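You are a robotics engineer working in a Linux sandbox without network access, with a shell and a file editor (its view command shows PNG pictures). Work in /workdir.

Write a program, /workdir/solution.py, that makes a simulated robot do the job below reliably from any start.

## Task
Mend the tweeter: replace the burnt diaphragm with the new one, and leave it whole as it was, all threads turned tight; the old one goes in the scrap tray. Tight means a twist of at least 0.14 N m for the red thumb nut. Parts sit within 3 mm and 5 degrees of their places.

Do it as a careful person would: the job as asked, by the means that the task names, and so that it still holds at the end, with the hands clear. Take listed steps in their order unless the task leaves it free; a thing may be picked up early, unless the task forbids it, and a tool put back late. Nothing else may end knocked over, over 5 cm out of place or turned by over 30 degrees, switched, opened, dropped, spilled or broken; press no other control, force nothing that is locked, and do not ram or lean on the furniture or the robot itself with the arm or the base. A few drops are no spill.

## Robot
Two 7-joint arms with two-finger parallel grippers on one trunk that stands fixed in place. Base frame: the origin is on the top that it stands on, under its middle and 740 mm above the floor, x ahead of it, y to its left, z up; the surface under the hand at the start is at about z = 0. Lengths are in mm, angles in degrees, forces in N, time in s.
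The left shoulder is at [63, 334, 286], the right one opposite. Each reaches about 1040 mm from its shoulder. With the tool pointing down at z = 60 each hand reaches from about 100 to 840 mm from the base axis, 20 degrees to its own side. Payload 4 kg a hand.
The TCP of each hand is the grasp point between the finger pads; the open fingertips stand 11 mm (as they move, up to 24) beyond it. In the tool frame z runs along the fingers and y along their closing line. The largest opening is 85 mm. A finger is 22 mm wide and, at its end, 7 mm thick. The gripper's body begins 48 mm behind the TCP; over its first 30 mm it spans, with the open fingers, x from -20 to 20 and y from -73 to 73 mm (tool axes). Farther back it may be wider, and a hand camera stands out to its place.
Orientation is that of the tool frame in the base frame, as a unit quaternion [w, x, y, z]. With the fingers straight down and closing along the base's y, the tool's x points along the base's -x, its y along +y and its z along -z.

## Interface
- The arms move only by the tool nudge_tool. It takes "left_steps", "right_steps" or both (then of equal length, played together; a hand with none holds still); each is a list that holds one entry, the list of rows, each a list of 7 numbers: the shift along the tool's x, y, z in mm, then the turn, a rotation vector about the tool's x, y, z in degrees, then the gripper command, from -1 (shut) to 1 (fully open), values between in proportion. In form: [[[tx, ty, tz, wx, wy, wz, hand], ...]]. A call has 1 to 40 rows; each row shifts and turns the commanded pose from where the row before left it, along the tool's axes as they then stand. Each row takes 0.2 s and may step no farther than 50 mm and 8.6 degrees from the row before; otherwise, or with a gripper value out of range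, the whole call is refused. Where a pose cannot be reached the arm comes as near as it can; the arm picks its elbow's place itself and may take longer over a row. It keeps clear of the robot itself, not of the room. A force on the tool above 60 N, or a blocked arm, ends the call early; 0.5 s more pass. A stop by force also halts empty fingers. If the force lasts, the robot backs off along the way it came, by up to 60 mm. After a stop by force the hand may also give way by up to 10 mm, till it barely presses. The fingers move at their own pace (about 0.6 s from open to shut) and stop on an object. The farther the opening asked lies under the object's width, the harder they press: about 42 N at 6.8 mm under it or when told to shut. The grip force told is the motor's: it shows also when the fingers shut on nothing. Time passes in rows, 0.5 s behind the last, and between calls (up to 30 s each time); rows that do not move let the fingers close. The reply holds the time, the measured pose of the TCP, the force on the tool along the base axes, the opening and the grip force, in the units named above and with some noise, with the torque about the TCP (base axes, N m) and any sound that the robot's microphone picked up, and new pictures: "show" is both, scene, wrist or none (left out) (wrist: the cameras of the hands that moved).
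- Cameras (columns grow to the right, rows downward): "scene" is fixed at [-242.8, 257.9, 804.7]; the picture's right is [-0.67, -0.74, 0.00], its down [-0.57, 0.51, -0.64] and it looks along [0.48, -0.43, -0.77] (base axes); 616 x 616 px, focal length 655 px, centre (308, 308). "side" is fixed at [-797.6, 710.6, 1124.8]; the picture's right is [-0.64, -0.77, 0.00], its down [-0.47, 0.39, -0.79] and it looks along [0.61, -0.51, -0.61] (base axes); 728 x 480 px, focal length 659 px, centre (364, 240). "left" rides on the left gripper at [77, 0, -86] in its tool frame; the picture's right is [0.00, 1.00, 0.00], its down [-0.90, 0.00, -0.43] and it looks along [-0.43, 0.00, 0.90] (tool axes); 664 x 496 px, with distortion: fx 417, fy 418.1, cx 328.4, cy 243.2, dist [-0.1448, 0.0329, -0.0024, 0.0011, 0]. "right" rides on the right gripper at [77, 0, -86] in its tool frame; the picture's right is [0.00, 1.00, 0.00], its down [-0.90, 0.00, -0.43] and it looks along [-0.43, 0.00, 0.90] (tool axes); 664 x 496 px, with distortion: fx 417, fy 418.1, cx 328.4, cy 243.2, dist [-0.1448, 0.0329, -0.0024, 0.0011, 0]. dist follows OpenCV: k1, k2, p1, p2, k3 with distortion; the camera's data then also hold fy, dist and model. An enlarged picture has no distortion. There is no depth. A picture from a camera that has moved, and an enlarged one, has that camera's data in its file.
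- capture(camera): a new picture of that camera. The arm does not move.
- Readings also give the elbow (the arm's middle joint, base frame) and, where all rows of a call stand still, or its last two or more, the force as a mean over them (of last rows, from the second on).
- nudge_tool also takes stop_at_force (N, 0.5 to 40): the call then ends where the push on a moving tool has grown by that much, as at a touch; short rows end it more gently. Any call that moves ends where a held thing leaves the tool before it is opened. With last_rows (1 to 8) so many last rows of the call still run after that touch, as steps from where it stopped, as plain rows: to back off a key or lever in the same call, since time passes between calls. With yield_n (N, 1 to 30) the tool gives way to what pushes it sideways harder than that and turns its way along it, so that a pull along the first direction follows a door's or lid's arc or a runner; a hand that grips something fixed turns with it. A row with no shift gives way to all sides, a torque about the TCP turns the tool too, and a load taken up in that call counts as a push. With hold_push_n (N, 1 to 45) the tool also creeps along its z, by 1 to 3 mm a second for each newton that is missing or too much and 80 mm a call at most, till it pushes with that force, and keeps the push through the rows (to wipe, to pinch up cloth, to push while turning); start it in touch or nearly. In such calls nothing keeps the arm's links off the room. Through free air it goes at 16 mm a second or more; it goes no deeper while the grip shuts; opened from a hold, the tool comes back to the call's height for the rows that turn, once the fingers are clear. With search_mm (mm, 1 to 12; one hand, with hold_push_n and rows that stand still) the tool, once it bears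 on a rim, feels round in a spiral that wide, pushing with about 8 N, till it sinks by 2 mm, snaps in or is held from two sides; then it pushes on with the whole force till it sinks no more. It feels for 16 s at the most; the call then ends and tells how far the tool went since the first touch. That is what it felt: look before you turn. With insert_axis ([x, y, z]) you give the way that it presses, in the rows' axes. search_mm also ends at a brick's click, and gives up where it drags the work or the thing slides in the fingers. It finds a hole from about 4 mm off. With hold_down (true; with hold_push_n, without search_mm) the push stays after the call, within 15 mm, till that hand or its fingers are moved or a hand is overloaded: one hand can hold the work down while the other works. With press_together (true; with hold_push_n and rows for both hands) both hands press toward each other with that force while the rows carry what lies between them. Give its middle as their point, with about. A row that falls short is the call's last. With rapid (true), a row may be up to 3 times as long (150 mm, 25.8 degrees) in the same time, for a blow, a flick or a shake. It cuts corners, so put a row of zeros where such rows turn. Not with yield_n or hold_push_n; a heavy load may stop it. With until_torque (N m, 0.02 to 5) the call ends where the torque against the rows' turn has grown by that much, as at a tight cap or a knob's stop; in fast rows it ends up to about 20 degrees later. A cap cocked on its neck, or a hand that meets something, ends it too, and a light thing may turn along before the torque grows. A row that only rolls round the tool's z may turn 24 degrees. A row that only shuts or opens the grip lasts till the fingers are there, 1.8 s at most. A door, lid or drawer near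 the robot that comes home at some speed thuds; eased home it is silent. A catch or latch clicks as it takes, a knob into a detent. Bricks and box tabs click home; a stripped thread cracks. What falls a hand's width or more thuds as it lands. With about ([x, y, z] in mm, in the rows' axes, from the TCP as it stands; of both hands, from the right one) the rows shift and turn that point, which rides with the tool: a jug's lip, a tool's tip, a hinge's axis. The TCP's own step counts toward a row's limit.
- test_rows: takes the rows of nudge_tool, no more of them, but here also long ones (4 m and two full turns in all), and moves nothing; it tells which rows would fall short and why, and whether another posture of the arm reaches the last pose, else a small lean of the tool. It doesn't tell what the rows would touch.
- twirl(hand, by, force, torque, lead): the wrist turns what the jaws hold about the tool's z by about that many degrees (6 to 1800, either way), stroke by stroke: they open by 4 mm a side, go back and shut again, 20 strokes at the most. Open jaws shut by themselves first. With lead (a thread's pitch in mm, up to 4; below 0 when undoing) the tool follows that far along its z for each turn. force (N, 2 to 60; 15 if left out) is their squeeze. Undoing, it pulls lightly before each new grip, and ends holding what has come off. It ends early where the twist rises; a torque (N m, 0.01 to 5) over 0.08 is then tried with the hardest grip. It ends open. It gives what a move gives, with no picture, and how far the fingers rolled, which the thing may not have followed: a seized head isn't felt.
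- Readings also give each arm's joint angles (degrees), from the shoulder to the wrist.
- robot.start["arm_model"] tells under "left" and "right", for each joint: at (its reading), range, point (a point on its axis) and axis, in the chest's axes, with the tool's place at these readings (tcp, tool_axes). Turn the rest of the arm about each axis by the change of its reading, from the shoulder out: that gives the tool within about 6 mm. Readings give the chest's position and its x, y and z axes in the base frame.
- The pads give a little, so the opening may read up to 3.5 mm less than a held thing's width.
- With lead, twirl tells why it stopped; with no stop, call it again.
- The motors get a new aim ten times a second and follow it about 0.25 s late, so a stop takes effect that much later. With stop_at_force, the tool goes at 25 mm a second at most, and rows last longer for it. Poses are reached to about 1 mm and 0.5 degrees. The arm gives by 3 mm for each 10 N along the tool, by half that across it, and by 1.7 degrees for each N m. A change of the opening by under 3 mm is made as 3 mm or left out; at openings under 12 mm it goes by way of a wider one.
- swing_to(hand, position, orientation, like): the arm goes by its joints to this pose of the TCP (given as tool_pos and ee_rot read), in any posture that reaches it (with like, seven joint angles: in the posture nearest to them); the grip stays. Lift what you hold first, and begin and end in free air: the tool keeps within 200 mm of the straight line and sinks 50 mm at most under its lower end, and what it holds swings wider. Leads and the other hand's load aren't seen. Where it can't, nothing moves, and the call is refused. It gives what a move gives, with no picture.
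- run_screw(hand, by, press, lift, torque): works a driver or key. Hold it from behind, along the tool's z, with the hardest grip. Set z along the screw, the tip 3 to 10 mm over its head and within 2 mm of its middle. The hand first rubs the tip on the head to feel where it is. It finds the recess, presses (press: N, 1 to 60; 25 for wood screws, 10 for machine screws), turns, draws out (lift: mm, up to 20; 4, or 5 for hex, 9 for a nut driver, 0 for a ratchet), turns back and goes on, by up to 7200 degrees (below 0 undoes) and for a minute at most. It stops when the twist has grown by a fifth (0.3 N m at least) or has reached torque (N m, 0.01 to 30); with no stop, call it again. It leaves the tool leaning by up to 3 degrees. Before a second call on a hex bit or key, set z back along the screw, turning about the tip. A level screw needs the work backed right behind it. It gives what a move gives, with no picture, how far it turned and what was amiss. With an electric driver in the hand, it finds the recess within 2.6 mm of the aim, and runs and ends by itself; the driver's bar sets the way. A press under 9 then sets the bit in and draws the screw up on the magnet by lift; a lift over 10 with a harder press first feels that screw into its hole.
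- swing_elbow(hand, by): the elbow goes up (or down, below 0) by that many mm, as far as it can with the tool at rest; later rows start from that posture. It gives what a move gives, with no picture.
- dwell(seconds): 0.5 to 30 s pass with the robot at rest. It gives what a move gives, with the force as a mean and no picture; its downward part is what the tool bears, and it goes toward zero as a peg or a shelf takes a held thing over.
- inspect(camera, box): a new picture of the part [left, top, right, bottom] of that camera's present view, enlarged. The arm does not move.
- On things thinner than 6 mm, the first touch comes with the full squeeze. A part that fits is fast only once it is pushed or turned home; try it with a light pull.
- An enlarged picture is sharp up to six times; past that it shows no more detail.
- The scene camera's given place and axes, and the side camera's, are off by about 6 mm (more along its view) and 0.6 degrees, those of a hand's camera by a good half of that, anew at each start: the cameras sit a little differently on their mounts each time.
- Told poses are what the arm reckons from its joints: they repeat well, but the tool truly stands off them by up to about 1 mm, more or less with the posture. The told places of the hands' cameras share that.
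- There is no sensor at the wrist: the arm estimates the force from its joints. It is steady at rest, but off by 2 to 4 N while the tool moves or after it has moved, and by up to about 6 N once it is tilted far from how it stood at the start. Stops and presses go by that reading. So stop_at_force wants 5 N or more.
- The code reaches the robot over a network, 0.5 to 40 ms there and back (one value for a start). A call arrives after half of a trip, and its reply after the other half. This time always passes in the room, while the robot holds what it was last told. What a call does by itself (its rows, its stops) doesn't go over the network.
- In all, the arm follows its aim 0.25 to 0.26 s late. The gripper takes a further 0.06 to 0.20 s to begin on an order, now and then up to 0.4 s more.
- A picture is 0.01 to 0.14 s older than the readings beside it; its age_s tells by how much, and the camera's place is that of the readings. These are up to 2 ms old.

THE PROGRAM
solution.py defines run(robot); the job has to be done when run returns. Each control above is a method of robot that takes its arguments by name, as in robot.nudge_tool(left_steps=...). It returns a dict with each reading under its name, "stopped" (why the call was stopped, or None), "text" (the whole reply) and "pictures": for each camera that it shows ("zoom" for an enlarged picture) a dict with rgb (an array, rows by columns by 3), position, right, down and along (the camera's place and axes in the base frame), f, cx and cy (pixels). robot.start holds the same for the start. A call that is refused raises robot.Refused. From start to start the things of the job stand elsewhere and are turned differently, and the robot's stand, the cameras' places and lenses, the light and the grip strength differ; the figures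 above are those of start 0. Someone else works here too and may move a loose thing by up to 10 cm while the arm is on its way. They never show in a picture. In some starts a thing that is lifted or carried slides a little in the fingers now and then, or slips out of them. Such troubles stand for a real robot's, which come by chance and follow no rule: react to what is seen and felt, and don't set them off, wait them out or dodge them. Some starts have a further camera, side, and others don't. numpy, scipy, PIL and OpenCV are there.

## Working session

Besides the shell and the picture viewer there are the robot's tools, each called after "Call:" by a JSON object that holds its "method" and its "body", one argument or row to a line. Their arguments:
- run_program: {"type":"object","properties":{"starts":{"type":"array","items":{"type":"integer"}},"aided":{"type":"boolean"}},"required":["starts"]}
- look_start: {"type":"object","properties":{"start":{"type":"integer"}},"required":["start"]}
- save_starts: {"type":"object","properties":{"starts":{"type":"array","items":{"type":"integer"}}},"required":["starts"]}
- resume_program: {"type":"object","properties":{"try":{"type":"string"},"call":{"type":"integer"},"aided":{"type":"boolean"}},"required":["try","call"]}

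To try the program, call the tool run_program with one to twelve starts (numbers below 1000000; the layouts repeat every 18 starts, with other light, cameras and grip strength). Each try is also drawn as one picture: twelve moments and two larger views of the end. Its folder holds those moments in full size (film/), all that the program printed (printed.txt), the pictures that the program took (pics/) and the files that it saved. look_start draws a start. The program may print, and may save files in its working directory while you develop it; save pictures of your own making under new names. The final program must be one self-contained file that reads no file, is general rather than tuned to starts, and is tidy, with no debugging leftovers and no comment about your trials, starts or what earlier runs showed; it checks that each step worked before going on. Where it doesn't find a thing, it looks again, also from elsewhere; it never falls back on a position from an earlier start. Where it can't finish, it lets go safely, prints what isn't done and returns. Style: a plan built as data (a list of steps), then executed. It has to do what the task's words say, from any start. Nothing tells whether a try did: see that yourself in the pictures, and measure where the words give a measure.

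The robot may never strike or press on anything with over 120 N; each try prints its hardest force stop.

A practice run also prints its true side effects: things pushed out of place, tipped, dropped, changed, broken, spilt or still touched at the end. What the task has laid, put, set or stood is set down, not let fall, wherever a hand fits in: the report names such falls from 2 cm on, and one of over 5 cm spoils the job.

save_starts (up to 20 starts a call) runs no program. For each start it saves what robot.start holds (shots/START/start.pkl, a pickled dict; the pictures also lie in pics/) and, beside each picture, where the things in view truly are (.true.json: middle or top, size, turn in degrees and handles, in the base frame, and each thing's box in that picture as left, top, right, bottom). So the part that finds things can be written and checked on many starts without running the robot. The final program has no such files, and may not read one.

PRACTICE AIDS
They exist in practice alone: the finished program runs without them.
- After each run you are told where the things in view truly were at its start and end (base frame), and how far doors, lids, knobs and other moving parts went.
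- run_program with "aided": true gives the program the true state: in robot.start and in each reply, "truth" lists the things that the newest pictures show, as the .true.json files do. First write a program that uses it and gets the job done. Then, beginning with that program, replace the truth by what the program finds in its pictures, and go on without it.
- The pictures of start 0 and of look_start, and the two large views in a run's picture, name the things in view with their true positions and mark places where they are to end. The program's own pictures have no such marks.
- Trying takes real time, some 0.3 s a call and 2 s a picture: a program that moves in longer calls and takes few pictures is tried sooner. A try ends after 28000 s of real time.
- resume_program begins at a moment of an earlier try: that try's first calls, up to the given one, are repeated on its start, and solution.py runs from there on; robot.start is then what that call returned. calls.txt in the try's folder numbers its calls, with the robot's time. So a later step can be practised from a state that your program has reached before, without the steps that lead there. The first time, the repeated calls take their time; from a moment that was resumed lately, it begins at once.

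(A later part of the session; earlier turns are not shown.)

```bash
cd /workdir; grep "\*\*" runs/024_start64/log.txt | head -30 | cut -c1-120; awk '$1>=715 && $1<=760' runs/024_start64/log.txt | grep -v "pic \|refine" | cut -c1-200 | head -70
```

```text
   0.0 #0 ** 1. find the tweeter
  35.3 #26 ** 2. find the scrap tray
  41.8 #31 ** 3. have the new diaphragm within reach
  55.7 #42 **     found new d [327.0, -269.0, 14.0] tilt 16 
  55.7 #42 ** 4. take off the first nut
 183.2 #91 ** 5. take off the second nut
 299.0 #140 ** 6. take off the cover
 320.2 #154 ** 7. take off the clamp ring
 330.3 #161 **   DROPPED clamp ring at [214.0, -112.0, 75.0]
 339.8 #169 **     found clamp [212.0, -111.0, 66.0] tilt 0 seated
 380.8 #183 ** 8. put the burnt diaphragm in the scrap tray
 401.4 #200 ** 9. seat the new diaphragm
 436.0 #226 ** 10. put the clamp ring back
 466.4 #252 ** 11. put the cover back
 506.3 #278 ** 12. screw the first nut tight
 521.9 #287 **   DROPPED first nut at [203.0, -79.0, 121.0]
 530.3 #295 **     found first [225.0, -79.0, 88.0] tilt 92 
 565.5 #314 **     found first [303.0, -26.0, 10.0] tilt 90 
 597.8 #333 **     found first [303.0, -26.0, 11.0] tilt 90 
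 628.8 #352 **     found first [303.0, -25.0, 10.0] tilt 90 
 660.0 #371 **     found first [303.0, -26.0, 11.0] tilt 91 
 691.6 #390 **     found first [303.0, -26.0, 10.0] tilt 90 
 717.5 #403 **   the first nut won't stand upright
 726.4 #411 **     found first [304.0, -25.0, 10.0] tilt 90 
 758.4 #430 **     found first [303.0, -24.0, 10.0] tilt 90 
 789.3 #449 **     found first [305.0, -27.0, 10.0] tilt 90 
 820.4 #468 **     found first [305.0, -29.0, 10.0] tilt 90 
 851.4 #487 **     found first [305.0, -28.0, 10.0] tilt 90 
 882.5 #506 **     found first [305.0, -29.0, 11.0] tilt 90 
 907.0 #519 **   the first nut won't stand upright
 715.0 #401     nudge l 9 [301.3, -22.7, 28.0] F [-0.7, 1.8, 2.3] g 21.1 25.2 q [55, 36, 0, 127, -33, 1, 33] TOUCH 
 715.0 #401   lower -0.91
 715.0 #401   let_go first nut [307.02, -31.24, 9.8] yaw 4.5 tilt 90.1
 716.3 #402     nudge l 1 [301.3, -22.7, 27.9] F [-0.5, 1.7, 1.7] g 34.6 0.1 q [55, 36, 0, 127, -33, 1, 33]  
 717.5 #403     nudge l 3 [301.1, -22.3, 72.9] F [0.1, 1.8, 0.9] g 34.6 0.0 q [63, 29, 10, 126, -31, 11, 31]  
 717.5 #403 **   the first nut won't stand upright
 718.6 #404     nudge l 1 [301.2, -22.5, 73.0] F [0.3, 1.9, 1.0] g 44.5 0.1 q [63, 29, 10, 126, -31, 11, 31]  
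 719.7 #405     nudge l 3 [301.6, -22.6, 117.9] F [-0.5, 1.8, 0.6] g 44.5 0.1 q [70, 23, 19, 123, -25, 20, 25]  
 719.7 #405  >pick_upright first nut
 719.7 #405  >reach_for first nut
 719.7 #405  >find first nut
 719.7 #405  >examine first nut [307.02, -31.24, 9.8] yaw 4.5 tilt 90.1
 722.2 #407     nudge l 3 [297.6, -17.2, 94.8] F [0.2, 2.4, -0.4] g 85.1 0.0 q [73, 33, 26, 110, -21, 42, 20]  
 722.2 #407   approach left [297.4 -17.6  94.9] twist 0 lean 0
 726.4 #410     nudge l 16 [313.4, -21.9, 94.6] F [-0.3, 1.5, -0.2] g 85.1 0.0 q [52, 33, -3, 106, 3, 41, 99]  
 726.4 #410   approach left [312.5 -21.5  94.9] twist -101 lean 0
 726.4 #411   lying NUT from [303.3 -25.9   8. ] [307.52, -30.66, 10.41] yaw 5.1 tilt 90.4 match 0.93
 726.4 #411       TRUE red thumb nut [213.0, -9.0, 7.0] 11.0 0 [0.0, 13.0]
 726.4 #411       TRUE red thumb nut [304.0, -25.0, 11.0] 35.0 90 [-3.0, 24.0]
 726.4 #411 **     found first [304.0, -25.0, 10.0] tilt 90 
 726.4 #411   arm_to_take left usual left [64, 4]
 737.7 #413     nudge l 19 [301.7, -23.3, 73.3] F [0.5, 2.4, 1.3] g 33.6 0.0 q [65, 29, 13, 125, -33, 12, 32]  
 737.7 #413   approach left [301.7 -22.4  28.4] twist 1 lean 16
 737.7 #413  >measure first nut [307.52, -30.66, 10.41] yaw 5.1 tilt 90.4
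 737.7 #414       TRUE red thumb nut [213.0, -9.0, 7.0] 11.0 0 [0.0, 13.0]
 737.7 #414       TRUE red thumb nut [304.0, -25.0, 11.0] 35.0 90 [-3.0, 24.0]
 739.9 #415     nudge l 8 [301.8, -23.2, 35.1] F [-0.5, 3.2, 0.0] g 33.6 0.0 q [58, 35, 4, 126, -35, 4, 34]  
 740.8 #416     nudge l 2 [302.2, -21.5, 28.1] F [0.4, 1.5, 1.7] g 33.6 0.1 q [57, 36, 2, 127, -35, 2, 34]  
 742.5 #417     nudge l 1 [301.0, -22.0, 28.0] F [-0.8, 1.1, 1.8] g 21.1 26.1 q [57, 36, 2, 127, -35, 2, 34]  
 743.4 #418     nudge l 2 [301.7, -22.1, 38.7] F [-0.4, 2.2, 0.3] g 21.1 26.1 q [59, 34, 4, 126, -35, 4, 34]  
 743.4 #418  >set_aside
 743.4 #418     spots first nut margin 34 543 [[330.0, -107.0]]
 745.6 #420     nudge l 5 [301.7, -23.0, 70.9] F [-1.0, 3.1, 0.8] g 21.1 25.4 q [66, 30, 14, 125, -37, 12, 36]  
 745.6 #420   approach left [300.8 -22.8  28.4] twist -0 lean 16
 747.7 #421     nudge l 8 [301.5, -23.4, 35.9] F [0.6, 1.4, -0.1] g 21.1 24.9 q [59, 35, 5, 126, -39, 5, 39]  
 749.5 #422     nudge l 9 [301.7, -23.8, 28.0] F [0.9, 0.9, 2.1] g 21.1 24.9 q [57, 36, 3, 126, -39, 3, 40] TOUCH 
 749.5 #422   lower -0.36
 749.5 #422   let_go first nut [307.53, -32.45, 10.36] yaw 4.4 tilt 90.1
 750.6 #423     nudge l 1 [301.7, -23.8, 28.0] F [0.9, 0.7, 1.4] g 34.6 0.1 q [57, 36, 3, 126, -39, 3, 40]  
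 751.9 #424     nudge l 4 [301.4, -22.8, 73.3] F [-0.4, 0.6, 0.8] g 34.6 0.1 q [66, 29, 14, 125, -36, 13, 36]  
 751.9 #424  >reach_for first nut
 751.9 #424  >find first nut
 751.9 #424  >examine first nut [307.53, -32.45, 10.36] yaw 4.4 tilt 90.1
 754.0 #426     nudge l 3 [299.2, -19.1, 95.3] F [1.7, 1.0, -0.8] g 85.1 0.0 q [74, 33, 27, 109, -22, 42, 21]  
 754.0 #426   approach left [297.9 -18.8  94.9] twist 0 lean 0
 758.4 #429     nudge l 16 [313.6, -23.8, 94.8] F [1.4, 2.6, 0.8] g 85.1 0.0 q [54, 32, 0, 106, 0, 41, 101]  
 758.4 #429   approach left [313.  -22.7  94.9] twist -101 lean 0
 758.4 #430   lying NUT from [303.9 -27.1   8. ] [306.54, -29.8, 10.12] yaw 4.2 tilt 90.0 match 0.93
 758.4 #430       TRUE red thumb nut [213.0, -9.0, 7.0] 11.0 0 [0.0, 13.0]
 758.4 #430       TRUE red thumb nut [303.0, -24.0, 11.0] 34.0 90 [-3.0, 24.0]
 758.4 #430 **     found first [303.0, -24.0, 10.0] tilt 90 
 758.4 #430   arm_to_take left usual left [63, 4]
```

```bash
cd /workdir; ls; ls src bak w; wc -l src/*; mkdir -p bak/v10; cp -r src bak/v10/
```

```text
__pycache__
bak
pics
runs
shots
solution.py
src
start0
w
bak:
v2
v3
v4
v5
v6
v7
v8
v9

src:
a_geom.py
b_shapes.py
c_view.py
d_find.py
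e_arm.py
f_bench.py
g_job.py
h_steps.py
z_dev.py

w:
a.png
base.py
base2.py
build
cands.pkl
drop.py
drop2.py
drop3.py
drop4.py
drop5.py
dv.py
e1.py
e2.py
e3.py
e4.py
e5.py
e6.py
e7.py
e8.py
e9.py
ed.py
kin.py
lands.py
lg
lying.pkl
m0.png
m1.png
m2.png
main.py
mont.py
o.png
s203.png
s204.png
s205.png
s207.png
s212.png
sheet.png
sheet.py
show.py
st.py
t1.py
t10.py
t11.py
t12.py
t13.py
t14.py
t2.py
t20.py
t21.py
t22.py
t23.py
t24.py
t3.py
t4.py
t5.py
t6.py
t7.py
t8.py
t9.py
unused.py
  105 src/a_geom.py
  130 src/b_shapes.py
  265 src/c_view.py
  109 src/d_find.py
  227 src/e_arm.py
  118 src/f_bench.py
  528 src/g_job.py
  268 src/h_steps.py
   87 src/z_dev.py
 1837 total
```

```bash
cd /workdir; cat w/build; cat src/a_geom* src/b_shapes*
```

```text
#!/bin/bash
cd /workdir
if [ "$1" = final ]; then cat src/[a-y]_*.py > solution.py; else cat src/[a-z]_*.py $1 > solution.py; fi
python3 -m py_compile solution.py && wc -l solution.py
"""Mend the tweeter: swap its burnt diaphragm for the new one and screw it together again.

Lengths are in mm, angles in degrees. A pose is a 4 x 4 matrix in the base frame; a part's own frame has
its origin in the middle of its underside and z along its axis.
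"""
import contextlib
import itertools
import math
from collections import Counter, namedtuple
from dataclasses import dataclass

import cv2
import numpy as np
from scipy.optimize import least_squares
from scipy.spatial.transform import Rotation


class Trouble(Exception):
    """A step did not work out."""
    weight = 1  # how many of the step's attempts this uses up


class OutOfReach(Trouble):
    """The arm has no way to get there."""


class Missing(Trouble):
    """A search all over the table has not turned the thing up."""
    weight = 3


# ---------------------------------------------------------------- geometry

UP = np.array([0.0, 0.0, 1.0])


def turn(vector):
    return Rotation.from_rotvec(np.asarray(vector, float), degrees=True).as_matrix()


def pose(position=(0, 0, 0), axes=np.eye(3)):
    matrix = np.eye(4)
    matrix[:3, :3], matrix[:3, 3] = axes, position
    return matrix


def upright(x, y, z=0.0, yaw=0.0):
    return pose((x, y, z), turn(UP * yaw))


def shifted(matrix, by):
    return pose(matrix[:3, 3] + by, matrix[:3, :3])


def inverse(matrix):
    return pose(-matrix[:3, :3].T @ matrix[:3, 3], matrix[:3, :3].T)


def apply(matrix, points):
    return np.asarray(points, float) @ matrix[:3, :3].T + matrix[:3, 3]


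def unit(vector):
    return vector / (np.linalg.norm(vector, axis=-1, keepdims=True) + 1e-12)


def wrap(angle, period=360.0):
    return (angle + period / 2) % period - period / 2


def bearing(vector):
    return math.degrees(math.atan2(vector[1], vector[0]))


def heading(angle):
    return np.array([math.cos(math.radians(angle)), math.sin(math.radians(angle)), 0.0])


def between(a, b):
    """The angle between two vectors."""
    return math.degrees(math.atan2(np.linalg.norm(np.cross(a, b)), a @ b))


def apart(a, b):
    """The horizontal distance between two poses."""
    return float(np.linalg.norm(a[:2, 3] - b[:2, 3]))


def tilt_vector(axis):
    """The shortest turn that takes the vertical to the given axis."""
    hinge = np.cross(UP, axis)
    angle = math.degrees(math.atan2(np.linalg.norm(hinge), axis[2]))
    return angle * (unit(hinge) if np.linalg.norm(hinge) > 1e-9 else heading(0))


def tilt(matrix):
    return float(np.linalg.norm(tilt_vector(matrix[:3, 2])))


def yaw_of(matrix):
    return bearing(turn(-tilt_vector(matrix[:3, 2])) @ matrix[:3, 0])


def levelled(matrix, z):
    return upright(*matrix[:2, 3], z, yaw_of(matrix))


# ---------------------------------------------------------------- the parts

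STUD_RADIUS = 49.0
STUD_TIP = 86.0
PLATE = 56.0


class Shape:
    """A solid made of columns; each is its x offset and its layers (bottom, top, inner radius, outer radius)."""

    def __init__(self, colour, *columns):
        self.colour, self.columns = colour, columns
        self.layers = np.array([(x, *layer) for x, layers in columns for layer in layers], float)
        self.height = self.layers[:, 2].max()
        self.radius = (abs(self.layers[:, 0]) + self.layers[:, 4]).max()
        self.round = not self.layers[:, 0].any()
        corners = Counter((x, z, r) for x, z0, z1, r0, r1 in self.layers for z in (z0, z1) for r in (r0, r1) if r)
        points, tangents = [], []
        for x, z, r in (corner for corner, count in corners.items() if count % 2):
            angles = np.linspace(0, 2 * np.pi, int(np.clip(4 * r, 24, 100)), endpoint=False)
            points.append(np.c_[x + r * np.cos(angles), r * np.sin(angles), np.full_like(angles, z)])
            tangents.append(np.c_[-np.sin(angles), np.cos(angles), np.zeros_like(angles)])
        self.rims, self.rim_tangents = np.vstack(points), np.vstack(tangents)

    def columns_at(self, x, z):
        return [(x + dx, [(z + z0, z + z1, *radii) for z0, z1, *radii in layers]) for dx, layers in self.columns]

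    def contains(self, points, depth):
        """Which of the points, in its own frame, lie at least that deep in this solid."""
        x, z0, z1, inner, outer = self.layers.T[:, :, None]
        radii = np.hypot(points[:, 0] - x, points[:, 1])
        return ((points[:, 2] > z0) & (points[:, 2] < z1 - depth)
                & (radii < outer - depth) & ((radii > inner + depth) | (inner == 0))).any(0)

    def hides(self, points, eye):
        """Which of the points lie behind this solid as seen from the eye; all in its own frame."""
        rays = eye - points
        rays[abs(rays[:, 2]) < 1e-6, 2] = 1e-6
        hidden = np.zeros(len(points), bool)
        for x, z0, z1, inner, outer in self.layers:
            ends = np.sort((np.array([[z0 + 0.05], [z1 - 0.05]]) - points[:, 2]) / rays[:, 2], axis=0).clip(0, 1)
            start, way = points[:, :2] - (x, 0), rays[:, :2]
            nearest = np.clip(-(start * way).sum(1) / ((way * way).sum(1) + 1e-9), *ends)
            radii = [np.linalg.norm(start + way * at[:, None], axis=1) for at in (nearest, *ends)]
            hidden |= (ends[1] > ends[0]) & (radii[0] < outer - 0.05) & (np.maximum(*radii[1:]) > inner + 0.05)
        return hidden

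    def outline(self, eye):
        """Points on the edges that show from the eye, and the edges' directions there."""
        points, tangents = [self.rims], [self.rim_tangents]
        for x, z0, z1, _, outer in self.layers:
            sight = eye[:2] - (x, 0)
            if np.linalg.norm(sight) > outer:
                spread = math.degrees(math.acos(outer / np.linalg.norm(sight)))
                heights = np.arange(z0 + 0.75, z1, 1.5)[:, None] * UP
                for side in (-spread, spread):
                    points.append((x, 0, 0) + outer * heading(bearing(sight) + side) + heights)
                    tangents.append(np.tile(UP, (len(heights), 1)))
        points, tangents = np.vstack(points), np.vstack(tangents)
        shown = ~self.hides(points, eye)
        return points[shown], tangents[shown]


EAR = [(0, 22, 3.5, 10.5)]
STUD = [(PLATE, STUD_TIP - 2, 0, 3), (STUD_TIP - 2, STUD_TIP, 0, 1.9)]
STUDS = [(STUD_RADIUS, STUD), (-STUD_RADIUS, STUD)]
FRAME = [(0, 7, 21, 22), (7, 13.3, 0, 25), (13.3, 17, 21, 25)]

NUT = Shape("red", (0, [(0, 3, 3.3, 7), (3, 13, 3.3, 10.7)]))
RING = Shape("yellow", (0, [(0, 5, 25.5, 29), (5, 11, 18, 29)]))
NEW_DIAPHRAGM = Shape("blue or copper", (0, FRAME + [(13.3, 13.6, 0, 19.1)]))
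OLD_DIAPHRAGM = Shape("dark", (0, FRAME))
COVER = Shape("grey", (0, [(0, 21, 0, 40), (21, 37, 0, 12.6)]), (STUD_RADIUS, EAR), (-STUD_RADIUS, EAR))
MAGNET = Shape("any", (0, [(8, 50, 0, 61), (50, 55.5, 24.5, 60)]), *STUDS)
POLE = Shape("any", (0, [(50, 55.5, 24.5, 60)]), (0, [(50, 55.6, 0, 20.6)]))

DIAPHRAGM_SEAT, RING_SEAT, COVER_SEAT, NUT_SEAT = 49.0, 61.0, 56.0, 78.0
NUT_PAIR = Shape("red", *NUT.columns_at(STUD_RADIUS, NUT_SEAT), *NUT.columns_at(-STUD_RADIUS, NUT_SEAT))


@dataclass(eq=False)
class Part:
    name: str
    shape: Shape
    width: float  # across the jaws
    grip_height: float  # of the fingertips over its underside
    seat: tuple  # x and z in the tweeter's frame
    mate: Shape  # what it goes onto, in the tweeter's frame
    engagement: float  # how far it must rise from its seat to be free
    match: float  # the least share of its edges that a picture of it shows
    seated: bool = True
    lost: bool = False  # its pose is only a hint of where to look
    doubted: bool = False  # it has been missed in its seat once
    attempted: bool = False  # putting it on has been begun
    balked: tuple = ()  # the tool's axes at which the fingers did not get down to it where it lies
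    side: float = 0.0  # the hand's azimuth in its own frame when it was taken from its seat
    pose: np.ndarray = None

    @property
    def opening(self):
        """Of the jaws as they come down round it."""
        return self.width + (12 if self.shape is NUT else 16)

    @property
    def heights(self):
        return apply(self.pose, self.shape.rims)[:, 2]

    @property
    def middle(self):
        return apply(self.pose, UP * self.shape.height / 2)


def make_nut(name, x):
    mate = Shape("any", (x, [(COVER_SEAT, NUT_SEAT, *EAR[0][2:])]), (x, STUD))
    return Part(name, NUT, 22, 4, (x, NUT_SEAT), mate, 8, 0.6)


def make_parts():
    in_place = Shape("blue", *NEW_DIAPHRAGM.columns_at(0, DIAPHRAGM_SEAT))
    top_plate = Shape("any", (0, [(50, 55.5, 0, 60)]), *STUDS)
    return {part.name: part for part in (
        make_nut("first nut", STUD_RADIUS),
        make_nut("second nut", -STUD_RADIUS),
        Part("cover", COVER, 26, 27, (0, COVER_SEAT), top_plate, 30, 0.52),
        Part("clamp ring", RING, 58, 2.2, (0, RING_SEAT), in_place, 7, 0.6),
        Part("burnt diaphragm", OLD_DIAPHRAGM, 50, 9.7, (0, DIAPHRAGM_SEAT), POLE, 11, 0.4),
        Part("new diaphragm", NEW_DIAPHRAGM, 50, 9.7, (0, DIAPHRAGM_SEAT), POLE, 11, 0.55, False, True),
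    )}
```

```bash
cd /workdir; cat src/c_view.py src/d_find.py
```

```text
# ---------------------------------------------------------------- pictures

class View:
    """A picture with its camera; fix corrects the camera's told place and axes, gains its colours."""

    def __init__(self, picture, fix=np.zeros(6), gains=np.ones(3)):
        self.picture = picture
        told = Rotation.from_matrix(np.array([picture[k] for k in ("right", "down", "along")], float).T).as_matrix()
        self.eye = np.asarray(picture["position"], float) + told @ fix[:3]
        self.axes = told @ turn(fix[3:])
        self.rgb = np.asarray(picture["rgb"], np.float32) / 255 * gains.astype(np.float32)
        self.size = np.array(self.rgb.shape[1::-1])
        self.cache = {}

    def project(self, points):
        picture = self.picture
        local = (np.asarray(points, float) - self.eye) @ self.axes
        depth = np.maximum(local[..., 2], 1e-3)
        x, y = np.clip(local[..., 0] / depth, -1.5, 1.5), np.clip(local[..., 1] / depth, -1.5, 1.5)
        if picture.get("dist") is not None:
            k1, k2, p1, p2, k3 = picture["dist"]
            r2 = x * x + y * y
            radial = 1 + r2 * (k1 + r2 * (k2 + r2 * k3))
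            x, y = (x * radial + 2 * p1 * x * y + p2 * (r2 + 2 * x * x),
                    y * radial + 2 * p2 * x * y + p1 * (r2 + 2 * y * y))
        fy = picture.get("fy") or picture["f"]
        return np.stack([picture["cx"] + picture["f"] * x, picture["cy"] + fy * y], -1) - 0.5

    def inside(self, pixels, margin=0):
        return ((pixels >= margin) & (pixels <= self.size - 1 - margin)).all(-1)

    def scale(self, point):
        """Pixels for each mm at that point."""
        return self.picture["f"] / max((point - self.eye) @ self.axes[:, 2], 1.0)

    def mask(self, colour):
        if " or " in colour:
            return np.maximum(*map(self.mask, colour.split(" or ")))
        if colour not in self.cache:
            hue, saturation, value = cv2.split(cv2.cvtColor(cv2.GaussianBlur(self.rgb, (0, 0), 0.7), cv2.COLOR_RGB2HSV))
            middle, spread, palest, fullest, darkest, brightest = COLOURS[colour]
            self.cache[colour] = ((abs(wrap(hue - middle)) <= spread) & (saturation >= palest) & (saturation <= fullest)
                                  & (value >= darkest) & (value <= brightest)).astype(np.float32)
        return self.cache[colour]

    def gradients(self):
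        """The picture's slopes along its columns and rows, in Lab colours."""
        if "gradients" not in self.cache:
            lab = cv2.GaussianBlur(cv2.cvtColor(self.rgb.clip(0, 1), cv2.COLOR_RGB2Lab), (0, 0), 1.0)
            self.cache["gradients"] = [cv2.Scharr(lab, -1, *order, scale=1 / 32) for order in ((1, 0), (0, 1))]
        return self.cache["gradients"]

    def edge_strength(self, pixels, normals, colour):
        """How strong an edge runs through each pixel, across its normal and next to the given colour."""
        if ("near", colour) not in self.cache:
            self.cache["near", colour] = cv2.GaussianBlur(cv2.dilate(self.mask(colour), np.ones((7, 7))), (0, 0), 1.0)
        by_column, by_row = (sample(slope, pixels) for slope in self.gradients())
        across = np.linalg.norm(by_column * normals[..., :1] + by_row * normals[..., 1:], axis=-1)
        along = np.linalg.norm(by_row * normals[..., :1] - by_column * normals[..., 1:], axis=-1)
        return np.maximum(across - along, 0) * sample(self.cache["near", colour], pixels)


# Hue and its spread, least and most saturation, least and most brightness, with the table's colour made WOOD.
WOOD = np.array([0.76, 0.655, 0.53])
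COLOURS = {
    "any": (0, 180, 0, 1, 0, 99),
    "table": (32, 9, 0.21, 0.5, 0.42, 99),
    "red": (1, 13, 0.32, 1, 0.12, 99),
    "yellow": (46, 8, 0.45, 1, 0.25, 99),
    "blue": (216, 18, 0.28, 1, 0.1, 99),
    "copper": (21, 7, 0.62, 1, 0.25, 99),
    "slate": (200, 40, 0.03, 0.28, 0.3, 99),
    "grey": (0, 180, 0, 0.15, 0.25, 99),
    "dark": (0, 180, 0, 0.6, 0, 0.36),
}


def sample(image, pixels):
    pixels = np.asarray(pixels, np.float32)
    return cv2.remap(image, pixels[..., 0], pixels[..., 1], cv2.INTER_LINEAR, borderValue=0)


# ---------------------------------------------------------------- fitting a shape to its edges

EDGE = 1.2
WIDE_REACHES = (2.5, 1.8, 1.2, 0.8, 0.5)


def shown_edges(shape, place, view, others):
    """The shape's edge points that the view shows past the other (shape, pose) pairs, with their normals."""
    points, tangents = shape.outline(apply(inverse(place), view.eye))
    world = apply(place, points)
    pixels = view.project(world)
    shown = view.inside(pixels, 3)
    for other, other_place in others:
        back = inverse(other_place)
        shown &= ~other.hides(apply(back, world), apply(back, view.eye))
    along = unit(view.project(apply(place, points + 0.1 * tangents)) - pixels)
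    return points[shown], np.c_[-along[:, 1], along[:, 0]][shown]


def sweep(shape, place, views, shifts, yaws=(0,), others=()):
    """The pose, among the given shifts and turns about the part's axis, whose edges match the pictures best."""
    best, best_score = place, -1.0
    for yaw in sorted(yaws, key=abs):
        trial = place @ upright(0, 0, 0, yaw)
        scores = np.zeros(len(shifts))
        for view in views:
            points, normals = shown_edges(shape, trial, view, others)
            if len(points) >= 10:
                pixels = view.project(apply(trial, points)[None] + shifts[:, None])
                strength = view.edge_strength(pixels, normals[None], shape.colour)
                scores += (strength / (strength + 2 * EDGE)).mean(1)
        if scores.max() > best_score + 1e-3:
            best, best_score = shifted(trial, shifts[scores.argmax()]), scores.max()
    return best


def grid(reach, step, u=(1, 0, 0), v=(0, 1, 0)):
    a, b = (k.reshape(-1, 1) for k in np.meshgrid(*[np.arange(-reach, reach + step / 2, step)] * 2))
    return (a * u + b * v)[np.hypot(a, b)[:, 0] <= reach + step / 2]


def layered(shifts, direction, depths):
    return np.vstack([shifts + depth * direction for depth in depths])


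def refine(shape, place, views, slack, frame=np.eye(3), others=(), reaches=(1.6, 1.0, 0.6, 0.4)):
    """Pull the shape onto the nearest edges. slack tells how far it may shift along and turn about the frame's axes.

    Returns the pose and the share of its edges that were found where it puts them.
    """
    slack = np.maximum(slack, 1e-3)
    middle = apply(place, UP * shape.height / 2)

    def moved(change):
        spin = turn(frame @ change[3:])
        return pose(middle + frame @ change[:3] + spin @ (place[:3, 3] - middle), spin @ place[:3, :3])

    change, found = np.zeros(6), []
    for reach in reaches:
        rows, misses, weights, found = [], [], [], []
        for view in views:
            points, normals = shown_edges(shape, moved(change), view, others)
            if len(points) < 10:
                continue
            scale = view.scale(middle)
            pixels = view.project(apply(moved(change), points))
            offsets = np.linspace(-1, 1, 25) * max(1.5 * reach * scale, 2.0)
            strength = view.edge_strength(pixels[:, None] + offsets[:, None] * normals[:, None], normals[:, None],
                                          shape.colour)
            before, here, after = strength[:, :-2], strength[:, 1:-1], strength[:, 2:]
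            peaks = np.where((here >= before) & (here > after), here / (here + 2 * EDGE), 0)
            index = np.arange(len(points)), (peaks * np.exp(-(offsets[1:-1] / offsets[-1]) ** 2)).argmax(1)
            bend = np.minimum(before[index] - 2 * here[index] + after[index], -1e-6)
            offset = offsets[1:-1][index[1]] + (offsets[1] - offsets[0]) * (before[index] - after[index]) / (2 * bend)
            clear = (peaks[index] > 0) & (here[index] > EDGE / 2)
            rows.append(np.array([((view.project(apply(moved(change + step), points)) - pixels) * normals).sum(1)
                                  for step in 0.1 * np.eye(6)]).T / (0.1 * scale))
            misses.append(np.where(clear, offset / scale, 0))
            weights.append(clear * peaks[index])
            found.append(clear & (abs(offset) < max(0.45 * scale, 1.0)))
        if not rows:
            return place, 0.0
        rows, misses, weights = np.vstack(rows), np.concatenate(misses), np.concatenate(weights)
        step = np.zeros(6)
        for _ in range(6):
            robust = weights / (1 + ((misses - rows @ step) / (0.5 * reach)) ** 2) ** 2
            step = np.linalg.solve(rows.T @ (rows * robust[:, None]) + np.diag(slack ** -2.0),
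                                   rows.T @ (robust * misses) - change / slack ** 2)
        change = change + step
    return moved(change), float(np.concatenate(found).mean())


def blob_middle(shape, near, views, twins):
    """Where near that point the views agree on a patch of the shape's colour and size, away from its twins."""
    points = layered(grid(24, 2) + (*near[:2], 0), UP, np.arange(4, 105, 2))
    scores = np.ones(len(points))
    for twin in twins:
        scores *= np.linalg.norm(points - twin, axis=1) > 1.5 * shape.radius
    for view in views:
        size = shape.layers[shape.layers[:, 0] == 0, 4].max() * view.scale(near) / 4
        small = cv2.resize(view.mask(shape.colour), None, fx=0.25, fy=0.25, interpolation=cv2.INTER_AREA)
        disc = cv2.getStructuringElement(cv2.MORPH_ELLIPSE, (2 * int(0.9 * size) + 1,) * 2)
        filled = cv2.morphologyEx(small, cv2.MORPH_CLOSE, disc, borderValue=0)
        patch = cv2.GaussianBlur(filled, (0, 0), 0.7 * size) - cv2.GaussianBlur(filled, (0, 0), 1.4 * size)
        scores *= np.maximum(sample(patch, (view.project(points)[:, None] - 1.5) / 4)[:, 0], 0)
    return points[scores.argmax()]


def shown_share(shape, place, views, others):
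    """How many of the shape's edge points the views show, and what share of them the other things leave in sight."""
    shown, whole = (sum(len(shown_edges(shape, place, view, solids)[0]) for view in views) for solids in (others, ()))
    return shown, shown / max(whole, 1)


def has_room(shape, place, others):
    """Whether the shape can lie there without reaching into the table or into the other things."""
    rims = apply(place, shape.rims)
    return rims[:, 2].min() > -3 and not any(
        other.contains(apply(inverse(other_place), rims), 3.3).mean() > 0.02 for other, other_place in others)


def fit_lying(shape, near, seat, views, others):
    """The pose of a part that rests near that point: in its seat, upright, leaning, on its side or upside down."""
    centre, body = UP * shape.height / 2, Shape(shape.colour, shape.columns[0])
    twins = [apply(place, centre) for other, place in others if other is shape]
    blob, flat = blob_middle(shape, near, views, twins), np.array([*near[:2], 4 + shape.height / 2])
    guesses = [(flat, 0, 1, 12), (flat, 180, 1, 12)] + [(blob, slant, count, 6) for slant, count in (
        (0, 1), (15, 6), (32, 8), (60, 10), (90, 12), (148, 8), (165, 6), (180, 1))]
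    if np.linalg.norm(near[:2] - seat[:2, 3]) < MAGNET.radius + 10:
        atop = np.array([*near[:2], PLATE + 10 + shape.height / 2])
        guesses.append((apply(seat, centre), 0, 1, 6))
        guesses += [(atop, slant, count, 15) for slant, count in ((0, 1), (10, 6), (20, 10), (180, 1))]
    step = max(1.5, body.radius / 20)
    best, best_match, best_merit = seat, 0.0, -math.inf
    for middle, slant, count, reach in guesses:
        shifts = layered(grid(reach * step, step), UP, np.arange(-5, 6) * step)
        for direction in np.arange(count) * 360 / count:
            axes = turn(heading(direction) * slant)
            place = sweep(body, pose(middle - axes @ centre, axes), views, shifts, others=others)
            place, match = refine(body, place, views, (4, 4, 4, 12, 12, 0), axes, others, WIDE_REACHES)
            if not shape.round and match > 0.25:
                place = sweep(shape, place, views, np.zeros((1, 3)), range(-90, 90, 3), others)
                place, match = refine(shape, place, views, (4, 4, 4, 8, 8, 8), axes, others, WIDE_REACHES)
            shown, in_sight = shown_share(shape, place, views, others)
            merit = shown * (match - 0.3 - 0.003 * min(tilt(place), 15))
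            if merit > best_merit and in_sight > 0.35 and has_room(shape, place, others) and all(
                    np.linalg.norm(apply(place, centre) - twin) > shape.height for twin in twins):
                best, best_match, best_merit = place, match, merit
    return best, best_match


def fit_held(shape, place, view, frame):
    """The pose of a part between the fingers of a tool with these axes; it may have slid along them or swung."""
    spin, yaws = (0, (0,)) if shape.round else (3, range(-9, 10, 3))
    along, across, centre = frame[:, 0], frame[:, 1], UP * shape.height / 2
    slid = sweep(shape, place, [view], layered(np.arange(-9, 9.1, 0.5)[:, None] * along, across, (-1, 0, 1)), yaws)
    fits = [(*refine(shape, start, [view], (3, 1, 0.1, 0.1, 0.1, spin), frame), doubt)
            for start, doubt in ((place, 0.0), (slid, 0.02))]
    shifts = layered(grid(9, 0.9, along, frame[:, 2]), across, (-1.2, 0, 1.2))
    for pitch in range(-24, 25, 8):
        axes = turn(across * pitch) @ place[:3, :3]
        start = sweep(shape, pose(apply(place, centre) - axes @ centre, axes), [view], shifts, yaws)
        fits.append((*refine(shape, start, [view], (4, 2, 4, 5, 6, spin), frame, reaches=WIDE_REACHES), 0.08))
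    return max(fits, key=lambda fit: fit[1] - fit[2])[:2]


def calibrate(sightings):
    """The fix of a hand camera that makes its sightings (view, pose) of the nut pair agree, and the tweeter's pose."""
    nuts = np.array([(side * STUD_RADIUS, 0, NUT_SEAT + NUT.height) for side in (1, -1)])
    seen = [(apply(place, nuts) - view.eye) @ view.axes for view, place in sightings]
    told = [View(view.picture) for view, _ in sightings]

    def misses(guess):
        fix, world = guess[:6], apply(upright(guess[6], guess[7], 0, guess[8]), nuts)
        errors = [(((world - view.eye) @ view.axes - fix[:3]) @ turn(fix[3:]) - local) / (0.3, 0.3, 0.7)
                  for view, local in zip(told, seen)]
        return np.concatenate([np.ravel(errors), fix / (3, 3, 5, 0.35, 0.35, 0.35)])

    last = sightings[-1][1]
    result = least_squares(misses, [0] * 6 + [*last[:2, 3], yaw_of(last)])
    return result.x[:6], upright(*result.x[6:8], 0, result.x[8]), float(abs(result.fun[:-6]).max())


# ---------------------------------------------------------------- spotting things by their colours

CELL = 3.0
CELLS = np.stack(np.meshgrid(np.arange(-120, 1000, CELL), np.arange(-800, 800, CELL), indexing="ij"), -1)
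TRAY_SIZE = np.array([150.0, 120.0, 30.0])


def cell_of(point):
    index = np.rint((np.asarray(point)[..., :2] - CELLS[0, 0]) / CELL).astype(int)
    index = index.clip(0, np.array(CELLS.shape[:2]) - 1)
    return index[..., 0], index[..., 1]


def within(point, radius):
    return np.linalg.norm(CELLS - point[:2], axis=-1) <= radius


def from_above(view, colour, z):
    """Where the view shows that colour, mapped onto the level z."""
    if ("level", z) not in view.cache:
        view.cache["level", z] = view.project(np.dstack([CELLS, np.full(CELLS.shape[:2], z)])).astype(np.float32)
    return sample(view.mask(colour), view.cache["level", z])


def white_balance(picture):
    """The gains that give the table top, the commonest warm colour ahead of the robot, the colour WOOD."""
    view = View(picture)
    ahead = CELLS[(abs(CELLS[..., 0] - 350) < 300) & (abs(CELLS[..., 1]) < 400)]
    pixels = view.project(np.c_[ahead, np.zeros(len(ahead))])
    columns, rows = np.rint(pixels[view.inside(pixels)]).astype(int).T
    colours = view.rgb[rows, columns]
    red, green, blue = colours.T
    warm = colours[(red > 0.3) & (green < red) & (blue < green) & (blue < 0.82 * red) & (green > 0.66 * red)]
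    if len(warm) < 300:
        return np.ones(3)
    return WOOD / np.median(warm[warm[:, 0] >= np.percentile(warm[:, 0], 30)], axis=0)


def share(image, kernel):
    kernel = np.asarray(kernel, np.float32)
    return cv2.filter2D(image, -1, kernel / kernel.sum(), borderType=cv2.BORDER_CONSTANT)


def offsets_to(reach):
    steps = np.arange(-math.ceil(reach / CELL), math.ceil(reach / CELL) + 1) * CELL
    return np.stack(np.meshgrid(steps, steps, indexing="ij"), -1)


def band(inner, outer, middle=(0, 0)):
    radii = np.linalg.norm(offsets_to(outer + np.linalg.norm(middle)) - middle, axis=-1)
    return (radii >= inner) & (radii <= outer)


def box(size, yaw):
    local = offsets_to(np.hypot(*size[:2]) / 2 + 25) @ turn(UP * yaw)[:2, :2]
    return (abs(local) - size[:2] / 2).max(-1)


def best_places(scores, z, yaws=(0,), count=5, least=0.0):
    """The (score, pose) pairs at the highest peaks of a stack of maps, one map for each yaw."""
    scores = np.reshape(scores, (len(yaws), *CELLS.shape[:2]))
    top, found = scores.max(0), []
    while len(found) < count and top.max() > least:
        index = np.unravel_index(top.argmax(), top.shape)
        found.append((float(top[index]), upright(*CELLS[index], z, yaws[scores[:, index[0], index[1]].argmax()])))
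        top[within(CELLS[index], 20)] = 0
    return found


def surroundings(view, radius, known=False):
    """How much of what lies round each place is table, board or known ground rather than, say, printed paper."""
    ground = np.maximum(from_above(view, "table", 0), from_above(view, "slate", 0))
    return share(np.maximum(ground, np.float32(known)), band(radius + 10, radius + 45))


def spot_tweeter(view):
    red = share(from_above(view, "red", 88), band(0, 7))
    body = share(from_above(view, "grey", 78), band(0, 33)) * surroundings(view, 61)
    yaws = np.arange(0, 180, 6)
    scores = []
    for yaw in yaws:
        dx, dy = np.rint(heading(yaw)[:2] * STUD_RADIUS / CELL).astype(int)
        scores.append(body * np.minimum(np.roll(red, (dx, dy), (0, 1)), np.roll(red, (-dx, -dy), (0, 1))))
    return best_places(scores, 0, yaws, least=0.1)


def spot_tray(view):
    evidence = from_above(view, "red", 28) - from_above(view, "table", 28)
    yaws = np.arange(0, 180, 4)
    edges = [box(TRAY_SIZE, yaw) for yaw in yaws]
    scores = [share(evidence, edge <= 0) - 0.5 * share(evidence, (edge > 0) & (edge < 20)) for edge in edges]
    return best_places(scores, 0, yaws, count=1, least=0.55)


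def spot_magnet(view):
    table = from_above(view, "table", 50)
    scores = (1 - share(table, band(0, 55))) * share(np.maximum(table, from_above(view, "slate", 50)), band(66, 85))
    return best_places(scores * (1 - share(from_above(view, "red", 50), band(0, 55))), 0, least=0.35)


def spot_part(view, shape, z, ground):
    """Where a part of that shape may lie, either way up, with its underside at z."""
    outer = shape.layers[shape.layers[:, 0] == 0, 4].max()
    inner = {RING: 21, NEW_DIAPHRAGM: 20}.get(shape, 0)
    colour = from_above(view, shape.colour, z + min(0.85 * shape.height, 22))
    scores = share(cv2.dilate(colour, np.ones((2, 2))), band(inner, outer)) - share(colour, band(outer + 8, outer + 17))
    return best_places(scores * np.interp(surroundings(view, outer, ground), (0.35, 0.7), (0, 1)), z, least=0.25)
```

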